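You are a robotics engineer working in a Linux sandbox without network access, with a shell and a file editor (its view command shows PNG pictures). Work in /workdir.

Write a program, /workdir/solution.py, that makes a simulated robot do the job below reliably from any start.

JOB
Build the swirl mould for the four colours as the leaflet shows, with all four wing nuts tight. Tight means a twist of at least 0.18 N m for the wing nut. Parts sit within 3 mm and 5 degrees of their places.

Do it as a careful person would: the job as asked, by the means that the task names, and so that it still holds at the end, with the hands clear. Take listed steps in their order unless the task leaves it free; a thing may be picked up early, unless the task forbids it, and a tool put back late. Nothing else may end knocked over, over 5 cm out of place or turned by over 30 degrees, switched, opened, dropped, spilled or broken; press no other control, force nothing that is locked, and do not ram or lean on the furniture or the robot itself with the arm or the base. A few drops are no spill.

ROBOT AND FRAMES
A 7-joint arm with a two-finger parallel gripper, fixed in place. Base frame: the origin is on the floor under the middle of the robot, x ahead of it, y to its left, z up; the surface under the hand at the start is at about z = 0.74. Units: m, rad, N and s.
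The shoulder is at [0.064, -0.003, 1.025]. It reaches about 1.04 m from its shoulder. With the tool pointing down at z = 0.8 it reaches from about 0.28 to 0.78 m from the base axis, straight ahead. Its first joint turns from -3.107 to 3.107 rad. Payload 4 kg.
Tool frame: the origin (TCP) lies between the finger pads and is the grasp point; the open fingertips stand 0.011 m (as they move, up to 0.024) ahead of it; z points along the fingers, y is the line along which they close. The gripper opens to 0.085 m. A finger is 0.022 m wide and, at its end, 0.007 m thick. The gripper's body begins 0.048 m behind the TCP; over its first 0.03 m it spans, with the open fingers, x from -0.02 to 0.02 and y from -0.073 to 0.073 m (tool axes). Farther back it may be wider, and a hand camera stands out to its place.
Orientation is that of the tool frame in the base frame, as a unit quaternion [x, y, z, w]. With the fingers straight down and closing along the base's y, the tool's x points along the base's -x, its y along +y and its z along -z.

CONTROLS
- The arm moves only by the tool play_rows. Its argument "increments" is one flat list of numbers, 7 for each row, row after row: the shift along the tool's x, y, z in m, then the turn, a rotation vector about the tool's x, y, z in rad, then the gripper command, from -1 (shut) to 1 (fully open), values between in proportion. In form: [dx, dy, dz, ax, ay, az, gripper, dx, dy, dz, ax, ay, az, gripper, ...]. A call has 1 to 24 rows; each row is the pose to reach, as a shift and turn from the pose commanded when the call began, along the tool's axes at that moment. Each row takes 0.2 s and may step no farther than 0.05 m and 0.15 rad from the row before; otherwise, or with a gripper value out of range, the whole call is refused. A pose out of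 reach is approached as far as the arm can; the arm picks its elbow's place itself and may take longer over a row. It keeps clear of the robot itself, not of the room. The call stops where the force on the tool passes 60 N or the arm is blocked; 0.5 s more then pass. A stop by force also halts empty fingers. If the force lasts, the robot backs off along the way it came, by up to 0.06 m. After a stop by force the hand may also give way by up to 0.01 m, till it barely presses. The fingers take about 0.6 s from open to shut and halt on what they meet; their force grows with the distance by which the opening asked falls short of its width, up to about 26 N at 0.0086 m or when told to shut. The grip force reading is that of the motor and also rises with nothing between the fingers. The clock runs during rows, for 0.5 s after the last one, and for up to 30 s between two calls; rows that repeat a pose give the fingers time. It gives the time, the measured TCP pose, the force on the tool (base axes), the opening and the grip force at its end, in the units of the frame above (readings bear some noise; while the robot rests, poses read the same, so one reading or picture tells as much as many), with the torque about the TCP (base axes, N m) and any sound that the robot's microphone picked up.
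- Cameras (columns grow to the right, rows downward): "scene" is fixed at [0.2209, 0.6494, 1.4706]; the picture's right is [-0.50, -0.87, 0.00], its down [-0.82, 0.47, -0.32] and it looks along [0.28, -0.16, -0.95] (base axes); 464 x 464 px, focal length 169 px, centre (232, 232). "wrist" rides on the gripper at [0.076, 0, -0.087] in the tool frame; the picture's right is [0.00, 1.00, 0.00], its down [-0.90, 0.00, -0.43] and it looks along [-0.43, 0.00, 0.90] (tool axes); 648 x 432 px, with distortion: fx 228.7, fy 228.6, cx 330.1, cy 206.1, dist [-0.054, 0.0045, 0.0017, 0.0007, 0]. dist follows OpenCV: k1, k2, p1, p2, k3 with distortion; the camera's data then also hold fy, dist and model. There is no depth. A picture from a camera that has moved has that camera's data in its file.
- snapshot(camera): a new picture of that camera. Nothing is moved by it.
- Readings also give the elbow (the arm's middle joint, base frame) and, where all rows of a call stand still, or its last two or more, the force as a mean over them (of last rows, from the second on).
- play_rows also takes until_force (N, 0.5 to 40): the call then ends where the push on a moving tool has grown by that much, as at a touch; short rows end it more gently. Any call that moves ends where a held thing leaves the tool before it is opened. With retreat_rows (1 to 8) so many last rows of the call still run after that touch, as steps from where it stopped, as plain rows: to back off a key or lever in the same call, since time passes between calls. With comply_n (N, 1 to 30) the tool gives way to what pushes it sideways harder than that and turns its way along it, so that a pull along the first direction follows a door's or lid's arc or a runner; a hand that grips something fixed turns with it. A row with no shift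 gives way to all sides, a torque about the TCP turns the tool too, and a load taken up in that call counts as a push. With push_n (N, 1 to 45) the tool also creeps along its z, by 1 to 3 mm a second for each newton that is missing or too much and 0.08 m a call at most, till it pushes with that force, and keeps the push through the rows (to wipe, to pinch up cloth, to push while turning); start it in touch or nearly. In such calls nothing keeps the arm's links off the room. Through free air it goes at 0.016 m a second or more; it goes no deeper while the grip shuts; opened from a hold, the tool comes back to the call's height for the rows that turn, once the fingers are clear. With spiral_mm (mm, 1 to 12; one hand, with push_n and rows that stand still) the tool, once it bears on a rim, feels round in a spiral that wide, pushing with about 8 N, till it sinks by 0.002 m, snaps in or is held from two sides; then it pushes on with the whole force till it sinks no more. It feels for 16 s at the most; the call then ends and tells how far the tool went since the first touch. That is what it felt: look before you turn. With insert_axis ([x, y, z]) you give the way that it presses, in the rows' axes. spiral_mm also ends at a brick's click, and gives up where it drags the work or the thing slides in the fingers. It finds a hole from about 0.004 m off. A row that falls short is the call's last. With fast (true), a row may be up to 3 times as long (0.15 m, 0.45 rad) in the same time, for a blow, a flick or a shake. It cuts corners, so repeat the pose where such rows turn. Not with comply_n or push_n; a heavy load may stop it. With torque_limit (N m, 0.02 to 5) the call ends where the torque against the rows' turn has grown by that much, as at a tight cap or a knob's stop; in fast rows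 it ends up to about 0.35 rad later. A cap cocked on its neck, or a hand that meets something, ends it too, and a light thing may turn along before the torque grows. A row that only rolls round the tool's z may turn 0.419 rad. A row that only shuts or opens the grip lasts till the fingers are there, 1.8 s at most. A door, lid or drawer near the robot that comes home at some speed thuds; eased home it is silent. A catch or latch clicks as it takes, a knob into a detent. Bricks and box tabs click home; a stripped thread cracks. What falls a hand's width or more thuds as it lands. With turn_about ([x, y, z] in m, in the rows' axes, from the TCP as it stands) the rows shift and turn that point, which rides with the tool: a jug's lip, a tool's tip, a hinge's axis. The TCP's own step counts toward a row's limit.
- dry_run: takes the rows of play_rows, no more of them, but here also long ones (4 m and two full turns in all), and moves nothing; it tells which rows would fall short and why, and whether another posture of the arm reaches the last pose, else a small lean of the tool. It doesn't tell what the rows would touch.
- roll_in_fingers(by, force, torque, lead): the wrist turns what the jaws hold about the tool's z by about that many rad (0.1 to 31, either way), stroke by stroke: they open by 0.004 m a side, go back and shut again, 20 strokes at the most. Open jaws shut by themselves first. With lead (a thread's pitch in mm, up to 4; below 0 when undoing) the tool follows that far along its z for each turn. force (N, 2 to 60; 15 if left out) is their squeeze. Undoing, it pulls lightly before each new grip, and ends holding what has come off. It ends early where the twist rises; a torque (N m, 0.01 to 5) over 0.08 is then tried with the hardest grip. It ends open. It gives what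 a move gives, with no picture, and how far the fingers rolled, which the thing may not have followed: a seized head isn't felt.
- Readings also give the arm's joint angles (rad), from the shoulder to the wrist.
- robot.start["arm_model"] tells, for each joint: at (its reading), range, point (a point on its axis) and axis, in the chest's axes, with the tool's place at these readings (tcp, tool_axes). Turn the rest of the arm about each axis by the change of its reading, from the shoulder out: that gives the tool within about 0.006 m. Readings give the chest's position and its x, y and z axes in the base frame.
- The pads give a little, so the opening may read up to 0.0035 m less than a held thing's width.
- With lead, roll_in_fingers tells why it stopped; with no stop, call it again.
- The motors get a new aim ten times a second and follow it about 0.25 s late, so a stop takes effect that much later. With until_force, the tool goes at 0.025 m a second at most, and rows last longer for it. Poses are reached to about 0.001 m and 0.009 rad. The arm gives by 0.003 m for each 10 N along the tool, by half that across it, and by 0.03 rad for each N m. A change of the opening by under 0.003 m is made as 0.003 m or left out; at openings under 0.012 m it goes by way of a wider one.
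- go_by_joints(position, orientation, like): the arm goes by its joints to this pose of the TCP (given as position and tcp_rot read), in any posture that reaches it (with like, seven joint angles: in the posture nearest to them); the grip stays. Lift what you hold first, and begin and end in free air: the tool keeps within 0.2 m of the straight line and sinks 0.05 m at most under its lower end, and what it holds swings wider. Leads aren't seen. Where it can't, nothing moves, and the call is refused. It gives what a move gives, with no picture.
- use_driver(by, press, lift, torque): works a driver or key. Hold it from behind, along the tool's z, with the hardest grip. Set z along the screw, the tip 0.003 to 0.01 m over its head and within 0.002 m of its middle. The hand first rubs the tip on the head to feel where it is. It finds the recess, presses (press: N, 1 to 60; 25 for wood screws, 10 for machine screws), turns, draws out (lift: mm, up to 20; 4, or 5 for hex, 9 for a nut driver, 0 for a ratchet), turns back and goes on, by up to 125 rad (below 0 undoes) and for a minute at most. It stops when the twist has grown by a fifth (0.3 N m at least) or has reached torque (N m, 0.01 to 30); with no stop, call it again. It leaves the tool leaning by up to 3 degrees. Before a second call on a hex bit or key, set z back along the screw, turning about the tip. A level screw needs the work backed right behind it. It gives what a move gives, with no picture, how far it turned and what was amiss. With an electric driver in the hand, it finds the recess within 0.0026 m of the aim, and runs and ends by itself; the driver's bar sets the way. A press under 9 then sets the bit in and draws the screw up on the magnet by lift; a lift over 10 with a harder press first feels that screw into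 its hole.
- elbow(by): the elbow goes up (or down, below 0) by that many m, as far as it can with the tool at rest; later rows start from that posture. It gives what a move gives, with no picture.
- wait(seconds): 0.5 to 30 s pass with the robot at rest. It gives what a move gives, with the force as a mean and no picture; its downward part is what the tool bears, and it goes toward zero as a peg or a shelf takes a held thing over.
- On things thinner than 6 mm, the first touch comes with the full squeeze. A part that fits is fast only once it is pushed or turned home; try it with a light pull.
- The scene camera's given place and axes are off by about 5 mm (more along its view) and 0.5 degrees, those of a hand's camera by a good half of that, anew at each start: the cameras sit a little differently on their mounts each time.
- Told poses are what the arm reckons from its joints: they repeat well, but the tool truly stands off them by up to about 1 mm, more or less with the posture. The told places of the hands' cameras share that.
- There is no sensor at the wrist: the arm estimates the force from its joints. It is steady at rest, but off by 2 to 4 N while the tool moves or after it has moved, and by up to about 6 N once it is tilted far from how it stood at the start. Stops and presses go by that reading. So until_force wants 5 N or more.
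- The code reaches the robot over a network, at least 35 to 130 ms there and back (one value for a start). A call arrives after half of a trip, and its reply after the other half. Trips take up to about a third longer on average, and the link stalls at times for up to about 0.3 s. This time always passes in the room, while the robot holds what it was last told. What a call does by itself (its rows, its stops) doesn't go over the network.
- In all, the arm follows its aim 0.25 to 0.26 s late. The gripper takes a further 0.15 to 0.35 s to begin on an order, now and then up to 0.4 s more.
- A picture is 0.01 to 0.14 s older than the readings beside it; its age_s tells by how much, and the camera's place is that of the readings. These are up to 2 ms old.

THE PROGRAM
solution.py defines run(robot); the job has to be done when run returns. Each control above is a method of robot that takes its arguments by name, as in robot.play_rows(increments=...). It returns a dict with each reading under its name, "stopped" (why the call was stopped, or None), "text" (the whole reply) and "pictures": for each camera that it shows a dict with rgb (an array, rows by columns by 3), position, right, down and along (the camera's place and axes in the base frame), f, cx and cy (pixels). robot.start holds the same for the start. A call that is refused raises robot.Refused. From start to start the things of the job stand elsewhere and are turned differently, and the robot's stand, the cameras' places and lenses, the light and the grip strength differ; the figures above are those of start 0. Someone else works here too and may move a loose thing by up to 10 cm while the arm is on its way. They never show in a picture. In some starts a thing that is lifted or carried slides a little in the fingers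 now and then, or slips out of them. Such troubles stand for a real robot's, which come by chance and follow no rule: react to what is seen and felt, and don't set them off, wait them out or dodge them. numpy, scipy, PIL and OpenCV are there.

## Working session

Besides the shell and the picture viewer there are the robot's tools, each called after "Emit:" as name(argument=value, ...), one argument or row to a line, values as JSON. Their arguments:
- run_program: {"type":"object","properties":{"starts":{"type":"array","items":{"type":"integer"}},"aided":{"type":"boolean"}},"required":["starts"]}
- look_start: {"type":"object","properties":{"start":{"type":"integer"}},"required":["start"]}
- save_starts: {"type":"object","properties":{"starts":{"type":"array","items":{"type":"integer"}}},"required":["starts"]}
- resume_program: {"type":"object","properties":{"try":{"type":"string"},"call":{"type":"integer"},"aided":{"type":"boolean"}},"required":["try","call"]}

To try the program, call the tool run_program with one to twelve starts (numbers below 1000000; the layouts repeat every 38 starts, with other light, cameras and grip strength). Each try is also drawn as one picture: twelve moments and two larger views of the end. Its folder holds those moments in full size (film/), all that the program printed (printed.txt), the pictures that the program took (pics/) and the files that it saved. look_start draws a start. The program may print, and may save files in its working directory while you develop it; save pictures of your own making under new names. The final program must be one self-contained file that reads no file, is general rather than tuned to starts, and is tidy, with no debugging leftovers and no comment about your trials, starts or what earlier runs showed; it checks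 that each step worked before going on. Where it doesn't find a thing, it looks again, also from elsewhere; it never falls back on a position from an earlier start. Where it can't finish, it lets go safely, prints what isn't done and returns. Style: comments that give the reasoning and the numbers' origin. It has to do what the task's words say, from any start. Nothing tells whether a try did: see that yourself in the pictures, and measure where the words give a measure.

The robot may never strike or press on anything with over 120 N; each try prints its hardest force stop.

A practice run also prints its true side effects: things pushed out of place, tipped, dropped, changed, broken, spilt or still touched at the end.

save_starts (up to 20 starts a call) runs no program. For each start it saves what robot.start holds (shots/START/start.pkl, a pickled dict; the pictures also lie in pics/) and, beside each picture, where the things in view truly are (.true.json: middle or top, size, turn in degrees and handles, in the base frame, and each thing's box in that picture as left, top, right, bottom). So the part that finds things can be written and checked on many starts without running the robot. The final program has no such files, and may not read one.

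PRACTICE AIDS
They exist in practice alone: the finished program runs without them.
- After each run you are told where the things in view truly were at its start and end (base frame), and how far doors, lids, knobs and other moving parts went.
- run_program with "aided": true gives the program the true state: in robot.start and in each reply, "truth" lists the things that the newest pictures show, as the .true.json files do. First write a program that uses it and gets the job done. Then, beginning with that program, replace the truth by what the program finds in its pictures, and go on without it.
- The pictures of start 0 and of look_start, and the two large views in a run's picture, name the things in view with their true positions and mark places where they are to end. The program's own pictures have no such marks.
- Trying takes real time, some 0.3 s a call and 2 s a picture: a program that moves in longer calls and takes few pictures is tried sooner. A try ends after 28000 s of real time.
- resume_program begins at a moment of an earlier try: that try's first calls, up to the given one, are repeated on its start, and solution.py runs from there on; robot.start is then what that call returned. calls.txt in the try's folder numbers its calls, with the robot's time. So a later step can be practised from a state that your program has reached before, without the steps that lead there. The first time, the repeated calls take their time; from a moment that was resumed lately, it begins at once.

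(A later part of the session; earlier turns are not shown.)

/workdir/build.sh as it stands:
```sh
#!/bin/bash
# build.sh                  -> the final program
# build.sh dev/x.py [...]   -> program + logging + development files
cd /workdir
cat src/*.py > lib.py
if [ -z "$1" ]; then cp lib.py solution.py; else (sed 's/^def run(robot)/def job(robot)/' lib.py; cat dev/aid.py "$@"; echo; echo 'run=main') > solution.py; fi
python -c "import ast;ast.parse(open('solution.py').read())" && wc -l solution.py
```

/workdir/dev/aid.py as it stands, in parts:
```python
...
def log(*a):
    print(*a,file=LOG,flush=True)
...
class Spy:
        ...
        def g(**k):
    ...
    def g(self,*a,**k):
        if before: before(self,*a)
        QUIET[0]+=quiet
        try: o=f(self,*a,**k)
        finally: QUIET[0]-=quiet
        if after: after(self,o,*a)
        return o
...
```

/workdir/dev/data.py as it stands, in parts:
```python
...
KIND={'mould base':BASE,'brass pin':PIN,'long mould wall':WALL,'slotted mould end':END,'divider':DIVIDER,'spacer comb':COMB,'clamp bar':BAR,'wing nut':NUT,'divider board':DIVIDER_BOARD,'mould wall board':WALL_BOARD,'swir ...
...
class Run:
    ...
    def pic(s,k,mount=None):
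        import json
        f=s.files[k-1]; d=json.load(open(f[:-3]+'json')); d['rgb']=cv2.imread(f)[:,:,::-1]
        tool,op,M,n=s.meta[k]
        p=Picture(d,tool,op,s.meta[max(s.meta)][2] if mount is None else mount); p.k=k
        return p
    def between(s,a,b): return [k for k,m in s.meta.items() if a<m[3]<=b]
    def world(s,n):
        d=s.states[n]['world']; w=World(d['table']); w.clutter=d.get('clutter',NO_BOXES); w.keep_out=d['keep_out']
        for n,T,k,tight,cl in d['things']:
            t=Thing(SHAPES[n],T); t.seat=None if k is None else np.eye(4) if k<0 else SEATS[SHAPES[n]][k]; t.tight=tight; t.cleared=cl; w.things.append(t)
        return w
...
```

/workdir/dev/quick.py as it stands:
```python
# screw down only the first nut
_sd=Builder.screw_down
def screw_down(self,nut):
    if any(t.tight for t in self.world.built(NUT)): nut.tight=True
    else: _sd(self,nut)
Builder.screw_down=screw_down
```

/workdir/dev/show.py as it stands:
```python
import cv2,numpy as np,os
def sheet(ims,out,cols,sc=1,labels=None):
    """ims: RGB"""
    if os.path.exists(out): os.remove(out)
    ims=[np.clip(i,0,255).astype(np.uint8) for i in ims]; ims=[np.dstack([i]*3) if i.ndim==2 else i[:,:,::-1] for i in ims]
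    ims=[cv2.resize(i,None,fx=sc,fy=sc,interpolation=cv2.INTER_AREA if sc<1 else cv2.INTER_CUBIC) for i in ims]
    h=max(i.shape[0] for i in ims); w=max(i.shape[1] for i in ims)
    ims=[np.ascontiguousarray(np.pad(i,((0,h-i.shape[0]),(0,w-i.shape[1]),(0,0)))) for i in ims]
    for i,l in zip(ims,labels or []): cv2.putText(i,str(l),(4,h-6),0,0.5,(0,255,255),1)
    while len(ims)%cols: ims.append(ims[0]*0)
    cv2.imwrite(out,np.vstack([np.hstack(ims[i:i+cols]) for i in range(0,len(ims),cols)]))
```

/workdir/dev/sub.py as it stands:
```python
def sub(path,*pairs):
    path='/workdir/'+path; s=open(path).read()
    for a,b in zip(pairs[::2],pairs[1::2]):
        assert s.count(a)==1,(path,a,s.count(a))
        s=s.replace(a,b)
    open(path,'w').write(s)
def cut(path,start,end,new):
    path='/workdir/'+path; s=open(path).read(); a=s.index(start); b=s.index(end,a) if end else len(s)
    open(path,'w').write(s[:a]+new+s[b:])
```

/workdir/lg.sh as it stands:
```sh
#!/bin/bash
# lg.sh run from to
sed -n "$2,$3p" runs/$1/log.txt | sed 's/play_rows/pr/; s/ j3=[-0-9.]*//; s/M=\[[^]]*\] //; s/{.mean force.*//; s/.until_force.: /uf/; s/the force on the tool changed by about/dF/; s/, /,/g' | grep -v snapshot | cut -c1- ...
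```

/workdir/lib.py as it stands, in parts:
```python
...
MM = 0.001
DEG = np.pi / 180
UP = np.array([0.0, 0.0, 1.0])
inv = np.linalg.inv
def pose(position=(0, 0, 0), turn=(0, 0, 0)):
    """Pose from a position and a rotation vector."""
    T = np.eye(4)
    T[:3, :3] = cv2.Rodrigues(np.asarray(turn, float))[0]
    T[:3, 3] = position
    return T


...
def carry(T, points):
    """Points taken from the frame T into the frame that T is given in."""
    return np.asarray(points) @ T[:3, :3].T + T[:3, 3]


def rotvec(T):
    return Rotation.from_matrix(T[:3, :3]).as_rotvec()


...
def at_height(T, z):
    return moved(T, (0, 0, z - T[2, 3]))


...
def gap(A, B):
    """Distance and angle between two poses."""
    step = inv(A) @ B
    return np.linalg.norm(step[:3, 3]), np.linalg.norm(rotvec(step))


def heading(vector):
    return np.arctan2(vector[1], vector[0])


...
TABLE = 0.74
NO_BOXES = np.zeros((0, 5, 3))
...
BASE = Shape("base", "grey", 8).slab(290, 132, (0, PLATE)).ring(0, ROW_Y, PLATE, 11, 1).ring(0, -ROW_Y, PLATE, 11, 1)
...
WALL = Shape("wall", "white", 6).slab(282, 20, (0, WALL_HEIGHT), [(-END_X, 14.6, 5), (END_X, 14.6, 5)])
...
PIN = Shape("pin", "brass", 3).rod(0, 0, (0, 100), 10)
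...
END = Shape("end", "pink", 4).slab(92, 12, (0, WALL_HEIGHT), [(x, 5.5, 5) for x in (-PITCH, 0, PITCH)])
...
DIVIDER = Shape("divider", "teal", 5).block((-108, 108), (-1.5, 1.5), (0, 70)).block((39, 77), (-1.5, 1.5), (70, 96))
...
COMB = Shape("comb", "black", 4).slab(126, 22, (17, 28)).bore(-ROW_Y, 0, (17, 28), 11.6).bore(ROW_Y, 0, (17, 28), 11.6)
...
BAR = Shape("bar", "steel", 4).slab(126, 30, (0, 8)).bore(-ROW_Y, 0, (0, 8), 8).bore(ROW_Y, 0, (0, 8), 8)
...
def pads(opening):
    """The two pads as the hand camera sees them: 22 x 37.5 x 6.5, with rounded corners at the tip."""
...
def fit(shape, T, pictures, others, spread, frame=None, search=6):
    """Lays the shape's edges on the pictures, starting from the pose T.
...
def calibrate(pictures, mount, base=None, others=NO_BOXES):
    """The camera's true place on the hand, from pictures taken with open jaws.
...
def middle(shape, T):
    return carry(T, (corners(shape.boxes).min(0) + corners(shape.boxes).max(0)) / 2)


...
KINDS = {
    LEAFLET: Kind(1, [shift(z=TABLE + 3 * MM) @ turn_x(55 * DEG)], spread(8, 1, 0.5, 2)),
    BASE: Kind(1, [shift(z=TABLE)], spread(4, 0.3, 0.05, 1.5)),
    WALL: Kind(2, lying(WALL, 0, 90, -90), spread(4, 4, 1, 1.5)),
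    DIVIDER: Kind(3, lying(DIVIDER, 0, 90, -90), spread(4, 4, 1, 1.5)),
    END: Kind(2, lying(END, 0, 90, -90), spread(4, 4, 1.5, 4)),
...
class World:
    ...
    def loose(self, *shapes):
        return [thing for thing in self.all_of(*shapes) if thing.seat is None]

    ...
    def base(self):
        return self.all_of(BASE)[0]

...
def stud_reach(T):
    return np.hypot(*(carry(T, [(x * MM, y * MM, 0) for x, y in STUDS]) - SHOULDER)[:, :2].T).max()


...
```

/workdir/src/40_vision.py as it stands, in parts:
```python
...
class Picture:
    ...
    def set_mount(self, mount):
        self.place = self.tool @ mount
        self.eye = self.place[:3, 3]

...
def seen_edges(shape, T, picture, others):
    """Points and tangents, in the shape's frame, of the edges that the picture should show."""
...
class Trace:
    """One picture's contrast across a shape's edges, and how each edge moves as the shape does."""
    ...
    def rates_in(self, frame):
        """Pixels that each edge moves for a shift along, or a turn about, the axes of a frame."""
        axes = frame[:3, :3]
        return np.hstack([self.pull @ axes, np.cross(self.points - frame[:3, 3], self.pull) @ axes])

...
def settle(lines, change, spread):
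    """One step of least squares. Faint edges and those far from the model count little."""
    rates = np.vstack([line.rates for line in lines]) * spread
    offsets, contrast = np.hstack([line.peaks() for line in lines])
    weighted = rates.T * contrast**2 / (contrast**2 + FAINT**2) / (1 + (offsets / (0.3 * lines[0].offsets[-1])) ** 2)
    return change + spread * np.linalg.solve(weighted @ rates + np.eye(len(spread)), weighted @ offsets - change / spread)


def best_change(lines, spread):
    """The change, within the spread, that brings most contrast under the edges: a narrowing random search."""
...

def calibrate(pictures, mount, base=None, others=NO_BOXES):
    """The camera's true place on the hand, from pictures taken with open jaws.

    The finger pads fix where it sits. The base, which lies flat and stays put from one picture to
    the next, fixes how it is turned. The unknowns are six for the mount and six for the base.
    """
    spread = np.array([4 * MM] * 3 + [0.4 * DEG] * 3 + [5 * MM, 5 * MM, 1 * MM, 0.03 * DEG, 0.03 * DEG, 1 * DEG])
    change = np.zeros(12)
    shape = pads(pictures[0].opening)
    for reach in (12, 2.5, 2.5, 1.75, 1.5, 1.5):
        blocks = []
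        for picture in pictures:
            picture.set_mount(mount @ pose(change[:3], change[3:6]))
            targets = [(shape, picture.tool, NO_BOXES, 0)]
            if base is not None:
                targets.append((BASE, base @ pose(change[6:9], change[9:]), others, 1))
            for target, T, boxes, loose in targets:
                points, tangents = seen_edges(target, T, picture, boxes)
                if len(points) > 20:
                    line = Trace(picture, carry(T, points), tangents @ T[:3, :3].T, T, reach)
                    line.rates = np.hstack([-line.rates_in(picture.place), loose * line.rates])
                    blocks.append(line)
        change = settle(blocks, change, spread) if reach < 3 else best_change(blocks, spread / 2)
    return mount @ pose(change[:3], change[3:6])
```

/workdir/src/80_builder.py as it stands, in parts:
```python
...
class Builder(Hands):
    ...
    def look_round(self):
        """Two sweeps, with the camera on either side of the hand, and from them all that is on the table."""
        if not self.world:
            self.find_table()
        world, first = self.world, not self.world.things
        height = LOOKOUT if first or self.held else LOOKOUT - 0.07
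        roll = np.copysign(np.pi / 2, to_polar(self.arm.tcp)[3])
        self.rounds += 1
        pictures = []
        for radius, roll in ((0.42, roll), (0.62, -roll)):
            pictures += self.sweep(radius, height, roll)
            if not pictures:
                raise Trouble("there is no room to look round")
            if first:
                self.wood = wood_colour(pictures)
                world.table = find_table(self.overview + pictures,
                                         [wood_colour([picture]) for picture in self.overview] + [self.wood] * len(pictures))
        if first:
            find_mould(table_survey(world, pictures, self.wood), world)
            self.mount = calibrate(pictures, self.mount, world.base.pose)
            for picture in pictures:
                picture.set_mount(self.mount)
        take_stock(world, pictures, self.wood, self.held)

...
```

```bash
cd /workdir; ov(){ grep -n '^===' runs/$1/log.txt | grep -v -E 'STEP|BACK|ROUND' | sed 's/=== //; s/0000000000[0-9]*//' | cut -c1-110; }; ov 024_start52 | sed -n '14,200p' | head -70; echo; ov 024_start55 | tail -18 | head -9; echo; ov 024_start41 | head -16 | grep -v holds
```

```text
243:take pin lean 1 0 w 0.01 open 0.032 0.032 cost 0.0
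253:TROUBLE the arm did not get where it should (stopped in row 4: the held thing left the tool; the commanded
286:STOCK complete
294:holds pin 94 err=[-0.0, 0.1, -4.1] tilt 0/1 yaw -57.0/49.7
295:take pin lean 1 0 w 0.01 open 0.032 0.032 cost 0.03
348:holds end 25 err=[-0.4, 0.5, -3.4] tilt 0/0 yaw 39.0/38.8
349:take end lean 10 10 w 0.012 open 0.034 0.034 cost 0.06
403:holds end 40 err=[0.3, 0.3, 0.0] tilt 0/0 yaw 39.0/38.8
404:take end lean 10 10 w 0.012 open 0.034 0.034 cost 0.15
489:TROUBLE the end does not go in
522:STOCK complete
600:holds divider 64 err=[-0.1, 0.1, -4.0] tilt 0/0 yaw -133.0/-133.1
601:take divider lean 0 0 w 0.038 open 0.06 0.06 cost 0.0
671:holds divider 46 err=[-0.3, 0.5, -4.0] tilt 0/0 yaw 47.0/46.8
672:take divider lean 20 20 w 0.038 open 0.06 0.06 cost 0.51
734:holds divider 45 err=[0.6, 0.8, -7.9] tilt 0/0 yaw 47.0/46.7
735:take divider lean 40 40 w 0.038 open 0.06 0.06 cost 1.01
798:holds comb 70 err=[-0.4, -0.3, -3.7] tilt 0/0 yaw -134.0/46.5
799:take comb lean 0 0 w 0.022 open 0.044 0.044 cost 0.0
859:holds bar 152 err=[-0.6, 0.1, -2.0] tilt 4/0 yaw -41.0/48.6
860:take bar lean 10 10 w 0.03 open 0.052 0.052 cost 0.29
908:holds bar 136 err=[-0.0, 0.5, -4.9] tilt 4/4 yaw -42.0/48.5
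909:take bar lean 11 10 w 0.03 open 0.052 0.052 cost 0.31
956:holds nut 80 err=[-0.3, 0.1, -6.6] tilt 4/3 yaw -47.0/133.1
957:take nut lean 3 0 w 0.0346 open 0.0566 0.0566 cost 0.13
1012:nut s=0.32 n=146 [0.5, -0.5, 2.9] [-0.3, 0.3, 130.4]
1013:TROUBLE the nut does not show in its seat
1047:STOCK nut:2
1056:nut s=0.31 n=282 [0.9, -0.3, 3.7] [-0.2, -0.1, 103.1]
1057:into seat nut 0
1066:holds nut 154 err=[-0.8, -0.0, -2.1] tilt 87/87 yaw 82.0/82.5
1067:take nut lean 7 80 w 0.0346 open 0.0486 0.0566 cost 2.76
1112:nut s=0.78 n=161 [0.0, -0.1, 5.9] [-0.2, -0.4, 19.6]
1124:nut s=0.81 n=119 [0.2, -0.4, 5.2] [0.0, 0.4, 18.2]
1129:TROUBLE the nut does not turn down
1163:STOCK nut:2
1178:nut s=0.73 n=120 [0.3, -0.3, 4.9] [0.1, 0.2, 8.8]
1183:TROUBLE the nut does not turn down
1218:STOCK nut:3
1233:nut s=0.74 n=142 [0.2, -0.2, 4.7] [0.2, 0.2, 9.1]
1238:TROUBLE the nut does not turn down
1273:STOCK nut:3
1288:nut s=0.74 n=121 [0.0, -0.2, 3.9] [0.2, 0.2, 8.6]
1293:TROUBLE the nut does not turn down
1329:STOCK nut:3
1344:nut s=0.76 n=139 [0.3, -0.2, 4.4] [-0.0, 0.2, 8.9]
1349:TROUBLE the nut does not turn down

201:holds pin 120 err=[1.8, -0.3, 0.0] tilt 0/0 yaw -48.0/-164.6
202:take pin lean 0 0 w 0.01 open 0.032 0.032 cost 0.0
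254:holds end 45 err=[0.3, 0.6, 0.0] tilt 0/0 yaw 42.0/41.9
255:take end lean 0 0 w 0.012 open 0.034 0.034 cost 0.0
309:holds end 44 err=[0.1, 0.7, 0.0] tilt 0/0 yaw 42.0/41.9
310:take end lean 0 0 w 0.012 open 0.034 0.034 cost 0.03
365:holds divider 70 err=[-0.2, -0.5, 0.0] tilt 0/0 yaw -135.0/-135.0
366:take divider lean 0 0 w 0.038 open 0.06 0.06 cost 0.05
377:TROUBLE the arm did not get where it should (stopped in row 4: the held thing left the tool; the commanded

34:STOCK complete
43:take bar lean 0 0 w 0.03 open 0.052 0.052 cost 0.19
51:set_down [49.7, 599.9, 740.0] [0.0, 0.0, 30.0]
72:take wall lean 0 0 w 0.02 open 0.042 0.042 cost 0.0
110:haul [0.014 0.074]
111:take wall lean 0 0 w 0.02 open 0.042 0.042 cost 0.0
137:take wall lean 8 10 w 0.02 open 0.042 0.042 cost 0.06
183:take pin lean 0 0 w 0.01 open 0.032 0.032 cost 0.0
237:take pin lean 10 10 w 0.01 open 0.032 0.032 cost 0.06
291:take end lean 0 0 w 0.012 open 0.034 0.034 cost 0.0
```

```bash
cd /workdir; cat > ov.sh <<'E'
#!/bin/bash
grep -n '^===' runs/$1/log.txt | grep -v -E 'STEP|BACK|ROUND' | sed 's/=== //; s/0000000000[0-9]*//; s/the arm did not get where it should//; s/; the commanded.*//; s/, /,/g' | cut -c1-${2:-105}
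E
chmod +x ov.sh; ./ov.sh 024_start49 | grep -v -E 'holds (pin|end|bar|comb|divider)'
```

```text
35:STOCK nut:3
44:take comb lean 0 0 w 0.022 open 0.044 0.044 cost 0.0
53:set_down [356.5,325.1,740.0] [0.0,0.0,120.0]
70:holds nut 206 err=[-0.1,-0.5,0.3] tilt 90/90 yaw -102.0/-102.9
71:take nut lean 30 42 w 0.0346 open 0.0566 0.0566 cost 1.98
84:set_down [500.0,188.7,742.3] [-0.0,28.2,177.8]
103:holds wall 35 err=[-0.6,-0.8,0.0] tilt 0/0 yaw 44.0/44.2
104:take wall lean 0 0 w 0.02 open 0.042 0.042 cost 0.0
141:haul [0.075 0.   ]
142:take wall lean 0 0 w 0.02 open 0.042 0.042 cost 0.0
167:holds wall 20 err=[-0.5,-0.6,0.0] tilt 90/90 yaw 44.0/44.5
168:take wall lean 20 70 w 0.07 open 0.085 0.085 cost 3.54
177:set_down [207.4,616.1,889.0] [46.7,-80.9,46.7]
198:holds wall 75 err=[-0.1,-0.2,0.0] tilt 90/90 yaw 44.0/43.5
199:take wall lean 50 40 w 0.02 open 0.042 0.042 cost 2.52
248:take pin lean 0 0 w 0.01 open 0.032 0.032 cost 0.0
298:take pin lean 0 0 w 0.01 open 0.032 0.032 cost 0.03
352:take end lean 0 0 w 0.012 open 0.034 0.034 cost 0.0
423:take end lean 10 10 w 0.012 open 0.034 0.034 cost 0.25
487:take divider lean 0 0 w 0.038 open 0.06 0.06 cost 0.0
550:take divider lean 10 10 w 0.038 open 0.06 0.06 cost 0.06
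604:take divider lean 20 20 w 0.038 open 0.06 0.06 cost 0.31
666:take comb lean 0 0 w 0.022 open 0.044 0.036 cost 0.24
720:take bar lean 0 0 w 0.03 open 0.052 0.052 cost 0.0
769:take bar lean 0 0 w 0.03 open 0.052 0.052 cost 0.01
816:holds nut 240 err=[-0.5,-0.2,0.0] tilt 0/0 yaw 179.0/-1.2
817:take nut lean 0 0 w 0.0346 open 0.0566 0.0566 cost 0.0
864:nut s=0.72 n=159 [-0.5,-0.1,6.2] [0.1,-0.2,-179.9]
877:nut s=0.74 n=121 [-0.1,-0.1,7.2] [-0.0,0.4,0.7]
947:nut s=0.77 n=129 [-0.5,-0.3,0.0] [0.3,-0.5,136.7]
955:holds nut 132 err=[-0.2,-0.7,0.3] tilt 90/90 yaw -146.0/-145.5
956:take nut lean 10 80 w 0.0346 open 0.0566 0.0566 cost 2.12
1013:nut s=0.65 n=155 [-0.3,-0.3,5.4] [0.1,-0.3,60.8]
1022:holds nut 164 err=[0.4,0.1,0.3] tilt 90/90 yaw -52.0/-53.5
1023:take nut lean 0 90 w 0.0346 open 0.0566 0.0566 cost 3.34
1067:nut s=0.66 n=101 [-0.1,0.2,5.9] [0.5,-0.4,37.2]
1070:TROUBLE no nut is found that can be taken
1105:STOCK complete
1114:holds nut 122 err=[0.4,-0.3,0.4] tilt 90/90 yaw -145.0/-145.3
1115:take nut lean 40 32 w 0.0346 open 0.0566 0.0566 cost 2.1
1127:set_down [116.4,535.8,750.3] [10.9,-18.8,-118.8]
1145:holds nut 240 err=[-0.6,-0.2,0.0] tilt 0/0 yaw -120.0/60.3
1146:take nut lean 10 10 w 0.0346 open 0.0566 0.0566 cost 0.2
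1192:nut s=0.66 n=161 [0.2,-0.2,5.6] [-0.1,-0.1,80.6]
```

```bash
cd /workdir; ./lg.sh 024_start52 286 294 140; ./lg.sh 024_start52 593 600 140; ./lg.sh 024_start52 727 747 140; grep -n -A1 -B3 '=== holds pin' runs/024_start52/log.txt | head -6 | cut -c1-140; cd dev; cat > tmp.py <<'E'
from data import *
r=Run('024_start52')
for f in r.fits:
    if f['search']==3: print(f['k'],f['shape'].name,round(f['support'],2),np.round(f['T'][2]*[1,1,1,1000],2),np.round(f['out'][2]*[1,1,1,1000],2))
for n,s in r.states.items():
    if s['tag']=='step' and n<260: print(n,np.round(r.world(n).base.pose[:3,3]*1000,1),np.round(s['mount'][:3,3]*1000,1),[round(t.pose[2,3]*1000,1) for t in r.world(n).loose(DIVIDER,END,PIN)])
E
OMP_NUM_THREADS=1 python tmp.py | sed 's/np.float64//g'
```

```text
=== STOCK complete
=== STEP call 185 t=343.9 built 4
#186 pr 12  t=376.9 p=[0.232,0.4919,0.9039] F=[1.1,-1.8,-0.7] op=0.0853 ff=0.1  
#188 pr 24  t=382.3 p=[0.2317,0.4917,0.9037] F=[0.4,-1.2,0.0] op=0.0853 ff=0.0  
#189 pr 2  t=383.3 p=[0.2322,0.4921,0.9031] F=[-0.4,-0.4,0.0] op=0.0853 ff=0.0  
   fit pin p59 n=168 s=0.74 d=[-1.0,-0.2,0.1] [-0.1,0.6,0.1]
=== holds pin 94 err=[-0.0,0.1,-4.1] tilt 0/1 yaw -57.0/49.7
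=== STEP call 327 t=599.5 built 7
#328 pr 19  t=604.9 p=[0.724,0.1791,0.9004] F=[0.3,-1.4,1.4] op=0.0853 ff=0.0  
#330 pr 24  t=610.3 p=[0.7241,0.179,0.9008] F=[-0.7,-1.5,-1.6] op=0.0853 ff=0.0  
#331 pr 2  t=611.3 p=[0.7242,0.1794,0.8998] F=[-0.1,-2.4,0.4] op=0.0853 ff=0.0  
   fit divider p107 n=309 s=0.90 d=[0.0,0.1,0.0] [0.1,-0.0,0.0]
=== holds divider 64 err=[-0.1,0.1,-4.0] tilt 0/0 yaw -133.0/-133.1
=== STEP call 387 t=685.1 built 9
#388 pr 18  t=690.0 p=[0.7323,0.1509,0.8965] F=[-0.1,-0.9,-0.2] op=0.0848 ff=0.0  
#390 pr 24  t=695.4 p=[0.7327,0.1503,0.896] F=[-0.7,-1.0,-1.0] op=0.0848 ff=0.0  
#391 pr 2  t=696.3 p=[0.7323,0.1506,0.8962] F=[1.5,-1.1,-1.6] op=0.0848 ff=0.2  
   fit divider p126 n=250 s=0.89 d=[-0.0,-0.0,-0.1] [-0.0,0.0,0.0]
=== holds divider 45 err=[0.6,0.8,-7.9] tilt 0/0 yaw 47.0/46.7
=== take divider lean 40 40 w 0.038 open 0.06 0.06 cost 1.01
#393 pr 12  t=700.7 p=[0.777,0.2338,0.8799] F=[1.2,0.3,-0.9] op=0.0601 ff=0.1  
#394 elbow 0 {'by': 0.2} t=702.0 p=[0.7769,0.2337,0.8798] F=[0.3,-0.6,-1.4] op=0.0601 ff=0.2  {'out of reach,approached as far as the arm ca
   fit divider p128 n=120 s=0.88 d=[-0.0,-3.0,0.1] [0.1,0.1,0.0]
#396 pr 1  t=703.0 p=[0.7908,0.2207,0.8609] F=[2.0,0.2,-0.2] op=0.0601 ff=0.2  
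#397 pr 6 {uf7} t=705.0 p=[0.807,0.2055,0.8343] F=[0.7,1.7,1.1] op=0.0601 ff=0.4  
#398 pr 5  t=707.8 p=[0.8056,0.2075,0.8378] F=[-2.4,0.4,6.7] op=0.038 ff=36.0  
#399 pr 4  t=710.1 p=[0.8074,0.2041,0.872] F=[1.8,0.6,-1.1] op=0.038 ff=35.6  
#400 pr 24  t=716.2 p=[0.4436,0.4377,0.9985] F=[-0.4,-3.4,-3.0] op=0.038 ff=35.2  
#401 pr 6  t=717.9 p=[0.3808,0.4269,0.9455] F=[-0.1,-1.3,-0.8] op=0.038 ff=35.6  
#402 elbow 0 {'by': 0.2} t=721.0 p=[0.3813,0.4271,0.9458] F=[-2.0,-2.0,-1.1] op=0.038 ff=35.3  {'out of reach,approached as far as the arm c
187-#121 play_rows 2  t=237.9 p=[0.2787, 0.5286, 0.9081] F=[-0.7, -1.2, 0.3] M=[0.18, -0.13, 0.01] op=0.0853 ff=0.0 j3=0.56  
188-#122 snapshot
189-   fit pin p36 n=168 s=0.77 d=[0.6, -0.5, -0.1] [-0.3, -0.4, 0.1]
190:=== holds pin 104 err=[0.3, -0.0, -3.7] tilt 0/1 yaw -51.0/0.5
191-=== take pin lean 1 0 w 0.01 open 0.032 0.032 cost 0.0
--
14 nut 0.71 [  0.01   1.    -0.02 744.66] [  0.01   1.    -0.01 744.42]
18 wall 0.85 [ -0.05  -0.11   0.99 744.91] [ -0.05  -0.11   0.99 744.94]
28 wall 0.8 [ -0.     0.     1.   744.72] [ -0.     0.     1.   744.72]
36 pin 0.77 [  0.01   0.     1.   744.42] [  0.02  -0.     1.   744.35]
44 pin 0.76 [ -0.01  -0.01   1.   743.89] [ -0.01  -0.02   1.   743.91]
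59 pin 0.74 [  0.     0.01   1.   743.78] [ -0.01   0.01   1.   743.92]
67 end 0.89 [  0.     0.     1.   744.57] [  0.     0.     1.   744.57]
75 end 0.83 [  0.   -0.    1.  744.9] [  0.   -0.    1.  744.9]
107 divider 0.9 [  0.    -0.     1.   743.97] [  0.     0.     1.   743.97]
117 divider 0.86 [  0.     0.     1.   743.97] [  0.     0.     1.   743.95]
126 divider 0.89 [  0.    -0.     1.   743.61] [  0.    -0.     1.   743.49]
135 comb 0.75 [ -0.     0.     1.   744.27] [ -0.     0.01   1.   744.26]
144 bar 0.81 [  0.    -0.06   1.   754.49] [  0.    -0.07   1.   754.5 ]
152 bar 0.89 [  0.    -0.06   1.   758.82] [ -0.    -0.07   1.   758.83]
160 nut 0.83 [ -0.05  -0.     1.   750.89] [ -0.05  -0.     1.   750.95]
184 nut 0.76 [ -0.22   0.98   0.   754.95] [ -0.22   0.97   0.06 754.34]
34 [505.6 490.4 737.9] [ 74.4   1.1 -86.9] [(744.1), (744.1), (744.5), (744.4), (744.5), (748.0), (744.4)]
58 [505.6 490.4 737.9] [ 74.4   1.1 -86.9] [(744.1), (744.1), (744.5), (744.4), (744.5), (748.0), (744.4)]
84 [506.4 488.5 739.4] [ 74.4   1.1 -86.9] [(744.1), (744.1), (744.5), (744.4), (744.5), (748.0), (744.4)]
93 [439.3 409.8 739.7] [ 74.4   1.1 -86.9] [(744.1), (744.1), (744.5), (744.4), (744.5), (748.0), (744.4)]
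117 [440.5 411.5 738.9] [ 74.4   1.1 -86.9] [(744.1), (744.1), (744.5), (744.4), (744.5), (748.0), (744.4)]
142 [439.6 411.4 738.9] [ 74.4   1.1 -86.9] [(744.1), (744.1), (744.5), (744.4), (744.5), (744.4)]
185 [439.4 410.3 737.1] [ 74.4   1.1 -86.9] [(740.3), (740.0), (740.0), (748.0), (748.0), (744.1)]
209 [438.3 409.7 739. ] [ 74.4   1.1 -86.9] [(740.3), (740.0), (740.0), (748.0), (748.0)]
232 [440.2 411.5 738.7] [ 74.4   1.1 -86.9] [(740.3), (740.0), (740.0), (748.0)]
```

```bash
cd /workdir/dev; cat > t_cal.py <<'E'
from data import *
import json
def first(r):
    n=min(k for k,s in r.states.items() if s['tag']=='step'); ks=r.between(0,n)[1:]
    M0=r.meta[1][2]; return n,[r.pic(k,M0) for k in ks],M0,ks
def tr(r,ks,shape):
    out={}
    for k in ks:
        for x in r.truth[k]:
            if KIND.get(x['name']) is shape: out[tuple(x['centre'])]=x
    return list(out.values())
def zerr(r,M,n=6):
    """height error of the first close looks under this mount"""
    out=[]
    for f in [f for f in r.fits if f['search']==3 and f['shape'] in (WALL,END,PIN,DIVIDER,BAR,COMB)][:n]:
        pics=[r.pic(k,M) for k in f['ks']]; s=f['shape']; g=fit(s,f['out'],pics,f['others'],KINDS[s].spread,search=6); m=middle(s,g.pose)
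        c=tr(r,f['ks'],s)
        if c: out.append(min(((m-x['centre'])*1000 for x in c),key=np.linalg.norm))
    return np.array(out)
if __name__=='__main__':
  for name in sys.argv[1:]:
    r=Run(name); n,pics,M0,ks=first(r); w=r.world(n); M=r.states[n]['mount']
    d=inv(M0)@M; e=zerr(r,M)
    print(name,'used',np.round(d[:3,3]*1000,2),np.round(rotvec(d)/DEG,2),'base z %.1f'%(w.base.pose[2,3]*1000),'err',e.mean(0).round(1))
    B=pose((*w.base.pose[:2,3],TABLE),heading(w.base.pose[:3,0])*UP)
    M2=calibrate(pics,M0,B); d=inv(M0)@M2; e=zerr(r,M2)
    print('      again',np.round(d[:3,3]*1000,2),np.round(rotvec(d)/DEG,2),'err',e.mean(0).round(1))
E
OMP_NUM_THREADS=1 python t_cal.py 023_start52 024_start52 024_start49 024_start55 024_start41 022_start38 022_start39 022_start40
```

```text
023_start52 used [ 1.23  3.34 -1.36] [ 0.22  0.06 -0.27] base z 737.9 err [ 0.4 -0.1 -1.8]
      again [ 1.27  4.01 -2.88] [ 0.22  0.06 -0.24] err [ 0.5 -0.2 -0.2]
024_start52 used [1.23 2.37 0.35] [ 0.14  0.08 -0.22] base z 737.9 err [-0.2  0.3 -3.7]
      again [ 1.26  3.94 -2.95] [ 0.15  0.08 -0.21] err [-0.1  0.3 -0.1]
024_start49 used [-3.29  1.79  3.32] [ 0.17  0.09 -0.1 ] base z 739.5 err [-0.4 -0.5 -0.2]
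      again [-3.3   1.79  3.33] [ 0.16  0.1  -0.1 ] err [-0.4 -0.5 -0.1]
024_start55 used [-1.51  0.62  0.59] [ 0.38  0.18 -0.04] base z 739.6 err [ 0.7 -0.1  0.2]
      again [-1.51  0.62  0.59] [ 0.38  0.18 -0.05] err [ 0.7 -0.1  0.2]
024_start41 used [ 0.69 -0.13 -0.29] [0.08 0.11 0.28] base z 740.2 err [ 0.1 -0.2  0.1]
      again [ 0.68 -0.11 -0.3 ] [0.1  0.12 0.28] err [ 0.1 -0.2  0. ]
022_start38 used [ 0.8  -0.27 -2.45] [-0.04 -0.27  0.32] base z 740.4 err [ 0.9 -0.8  1.6]
      again [ 0.8  -0.28 -2.45] [-0.04 -0.27  0.32] err [ 0.9 -0.8  1.6]
022_start39 used [-3.77 -0.44  0.3 ] [0.14 0.11 0.35] base z 740.1 err [ 0.4 -0.1  0.5]
      again [-3.77 -0.44  0.3 ] [0.14 0.11 0.35] err [ 0.4 -0.1  0.5]
022_start40 used [-0.15  1.47  2.63] [ 0.27  0.2  -0.23] base z 739.8 err [0.4 0.  0.4]
      again [-0.15  1.47  2.63] [ 0.27  0.2  -0.23] err [0.4 0.  0.4]
```

```bash
cd /workdir/dev; python - <<'E'
from sub import *
cut('src/40_vision.py','def calibrate(',None,'''def calibrate(pictures, mount, base):
    """The camera's true place on the hand, from pictures taken with open jaws.

    The finger pads fix where it sits. The base, which lies flat and stays put from one picture to
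    the next, fixes how it is turned. The unknowns are six for the mount and six for the base.
    """
    shape = pads(np.mean([picture.opening for picture in pictures]))

    def traces(change, reach, with_base):
        lines = []
        for picture in pictures:
            picture.set_mount(mount @ pose(change[:3], change[3:6]))
            for target, T in [(shape, picture.tool), (BASE, base @ pose(change[6:9], change[9:]))][:1 + with_base]:
                points, tangents = seen_edges(target, T, picture, NO_BOXES)
                if len(points) > 20:
                    lines.append(Trace(picture, carry(T, points), tangents @ T[:3, :3].T, T, reach))
                    lines[-1].rates = np.hstack([-lines[-1].rates_in(picture.place), (target is BASE) * lines[-1].rates])
        return lines

    change = best_change(traces(np.zeros(12), 22, False), np.array([3 * MM] * 3 + [0] * 9))
    change += best_change(traces(change, 6, True), np.array([0.3 * MM] * 3 + [0.3 * DEG] * 3 + [3 * MM, 3 * MM, 0, 0, 0, 0.5 * DEG]))
    spread = np.array([4 * MM] * 3 + [0.4 * DEG] * 3 + [5 * MM, 5 * MM, 0.5 * MM, 0.03 * DEG, 0.03 * DEG, 1 * DEG])
    for reach in (2.5, 2.5, 1.75, 1.5, 1.5):
        change = settle(traces(change, reach, True), change, spread)
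    return mount @ pose(change[:3], change[3:6])


''')
sub('src/80_builder.py','calibrate(pictures, self.mount, world.base.pose)','calibrate(pictures, self.mount, at_height(world.base.pose, TABLE))')
E
cd ..; ./build.sh dev/quick.py; cd dev; cat > t_cal2.py <<'E'
from t_cal import *
def one(name):
    rng=np.random.default_rng(1)
    r=Run(name); n,pics,M0,ks=first(r); w=r.world(n)
    B=pose((*w.base.pose[:2,3],TABLE),heading(w.base.pose[:3,0])*UP)
    M=calibrate(pics,M0,B); d=inv(M0)@M; out=f"{name} {np.round(d[:3,3]*1000,2)} {np.round(rotvec(d)/DEG,2)} err {zerr(r,M).mean(0).round(1)} |"
    for i in range(6):
        M1=M@pose(rng.normal(size=3)*2.5*MM,rng.normal(size=3)*0.25*DEG)
        for p in pics: p.set_mount(M1)
        b=fit(BASE,B,pics,NO_BOXES,KINDS[BASE].spread).pose
        g=gap(calibrate(pics,M1,at_height(b,TABLE)),M); out+=f' {g[0]*1000:.1f}/{g[1]/DEG:.2f}'
    return out
from multiprocessing import Pool
with Pool(2) as p:
    for o in p.imap(one,sys.argv[1:]): print(o)
E
OMP_NUM_THREADS=1 python t_cal2.py 023_start52 024_start52 024_start49 024_start55 024_start41 022_start38 022_start39 022_start40
```

```text
2114 solution.py
023_start52 [ 1.27  4.06 -2.99] [ 0.22  0.06 -0.23] err [ 0.5 -0.2 -0.1] | 0.0/0.00 0.0/0.00 0.0/0.00 0.0/0.00 0.0/0.00 0.0/0.00
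024_start52 [ 1.26  3.95 -2.95] [ 0.15  0.07 -0.21] err [-0.1  0.3 -0.1] | 0.0/0.00 0.0/0.00 0.0/0.00 0.0/0.00 0.0/0.00 0.0/0.01
024_start49 [-3.32  1.77  3.33] [ 0.15  0.11 -0.1 ] err [-0.4 -0.5 -0.1] | 0.0/0.01 0.0/0.00 0.0/0.01 0.0/0.01 1.8/0.04 0.0/0.01
024_start55 [-1.51  0.62  0.58] [ 0.38  0.18 -0.04] err [ 0.7 -0.1  0.2] | 0.0/0.00 0.0/0.00 0.0/0.00 0.0/0.00 0.0/0.00 0.0/0.01
024_start41 [ 0.69 -0.13 -0.29] [0.08 0.11 0.28] err [ 0.1 -0.2  0.1] | 0.0/0.00 0.0/0.00 0.0/0.00 0.0/0.00 0.7/0.01 0.0/0.01
022_start38 [ 0.82 -0.27 -2.45] [-0.03 -0.27  0.32] err [ 0.9 -0.8  1.6] | 0.0/0.01 0.0/0.01 0.0/0.01 0.0/0.01 1.3/0.06 0.1/0.03
022_start39 [-3.78 -0.45  0.31] [0.14 0.11 0.35] err [ 0.4 -0.1  0.5] | 0.0/0.00 0.0/0.01 0.0/0.01 0.0/0.00 1.7/0.03 0.0/0.01
022_start40 [-0.15  1.46  2.63] [ 0.27  0.2  -0.23] err [0.4 0.  0.4] | 0.0/0.00 0.0/0.01 0.0/0.01 0.0/0.00 0.0/0.00 0.1/0.01
```

```bash
cd /workdir; ./lg.sh 024_start41 110 128 125;  ./ov.sh 024_start41 | tail -24 | head -10; cd dev; cat > tmp.py <<'E'
from data import *
r=Run('024_start41')
print([(n,round(stud_reach(r.world(n).base.pose)*1000,1)) for n,s in r.states.items() if s['tag']=='step'])
r=Run('024_start55')
ks=sorted(r.meta)[-16:]
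ims=[r.pic(k).rgb for k in r.meta if any(f['search']==3 and k in f['ks'] for f in r.fits)][-2:]
n=sorted(k for k,s in r.states.items() if s['tag']=='step')[-3]
w=r.world(n); print([(np.round(middle(DIVIDER,t.pose)*1000),np.round(t.pose[2,:3],2)) for t in w.loose(DIVIDER)])
ks=r.between(n,n+7); print(ks,[(x['centre'],x['tilt']) for x in r.truth[ks[0]] if x['name']=='divider'])
ims=[r.pic(k).rgb for k in ks[:2]]
sheet(ims,'/tmp/a.png',2,1.2)
E
OMP_NUM_THREADS=1 python tmp.py | sed 's/np.float64//g'
```

```text
=== haul [0.014 0.074]
=== take wall lean 0 0 w 0.02 open 0.042 0.042 cost 0.0
#75 pr 24  t=156.8 p=[0.4972,0.3678,0.8973] F=[0.2,2.2,-0.9] op=0.0415 ff=0.1  
#76 pr 10  t=159.4 p=[0.497,0.3675,0.8836] F=[0.5,1.6,-0.1] op=0.0415 ff=0.1  
#77 elbow 0 {'by': 0.2} t=160.8 p=[0.4974,0.3678,0.884] F=[-1.0,1.7,-1.4] op=0.0415 ff=0.0  {'out of reach,approached as far 
   fit wall p26 n=110 s=0.90 d=[0.5,0.2,0.0] [0.0,0.0,-0.1]
#79 pr 1  t=161.7 p=[0.4969,0.3685,0.858] F=[-1.4,2.3,-1.8] op=0.0415 ff=0.1  
#80 pr 6 {uf7} t=163.7 p=[0.4967,0.3684,0.8219] F=[-1.1,1.7,-0.7] op=0.0415 ff=0.1  
#81 pr 5  t=165.8 p=[0.4972,0.3683,0.8222] F=[-1.0,1.3,-1.0] op=0.0201 ff=32.9  
#82 pr 3 {uf25} t=167.2 p=[0.4863,0.3615,0.8223] F=[2.3,4.1,-1.6] op=0.0201 ff=33.0  
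#83 pr 5  t=169.2 p=[0.4844,0.3603,0.8224] F=[-1.8,1.8,-1.7] op=0.0415 ff=0.0  
#84 pr 4  t=170.5 p=[0.4844,0.36,0.8824] F=[-0.3,2.9,-0.1] op=0.0415 ff=0.1  
   fit mould p27 n=169 s=0.44 d=[-2.2,-4.5,0.1] [-0.0,-0.0,1.3]
   fit mould p27 n=169 s=0.83 d=[-3.0,-5.0,0.3] [-0.0,-0.0,1.8]
   fit wall p27 n=108 s=0.97 d=[-0.6,0.6,-0.0] [-0.0,0.0,0.0]
=== STEP call 85 t=170.5 built 2
#86 pr 19  t=175.0 p=[0.1312,0.6917,0.8824] F=[-0.1,1.9,-1.1] op=0.0853 ff=0.0  
395:haul [0.005 0.017]
396:TROUBLE the mould can't be held to slide it
430:STOCK complete
432:haul [0.005 0.017]
433:TROUBLE the mould can't be held to slide it
464:STOCK complete
473:holds divider 81 err=[-0.6,-0.6,0.0] tilt 0/0 yaw -135.0/-135.0
474:take divider lean 10 10 w 0.038 open 0.06 0.06 cost 0.1
528:holds divider 51 err=[0.4,0.2,0.0] tilt 0/0 yaw 45.0/45.1
529:take divider lean 0 0 w 0.038 open 0.06 0.06 cost 0.02
[(31, (702.7)), (50, (702.7)), (74, (701.4)), (85, (682.7)), (109, (682.2)), (135, (682.7)), (160, (682.7)), (183, (682.5)), (269, (682.8)), (294, (682.8))]
[(array([802., -30., 796.]), array([-0., -0.,  1.])), (array([748.,  26., 796.]), array([ 0., -0.,  1.]))]
[95, 96] [([0.747, 0.026, 0.796], 3), ([0.756, 0.016, 0.804], 35), ([0.802, -0.03, 0.796], 0)]
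```

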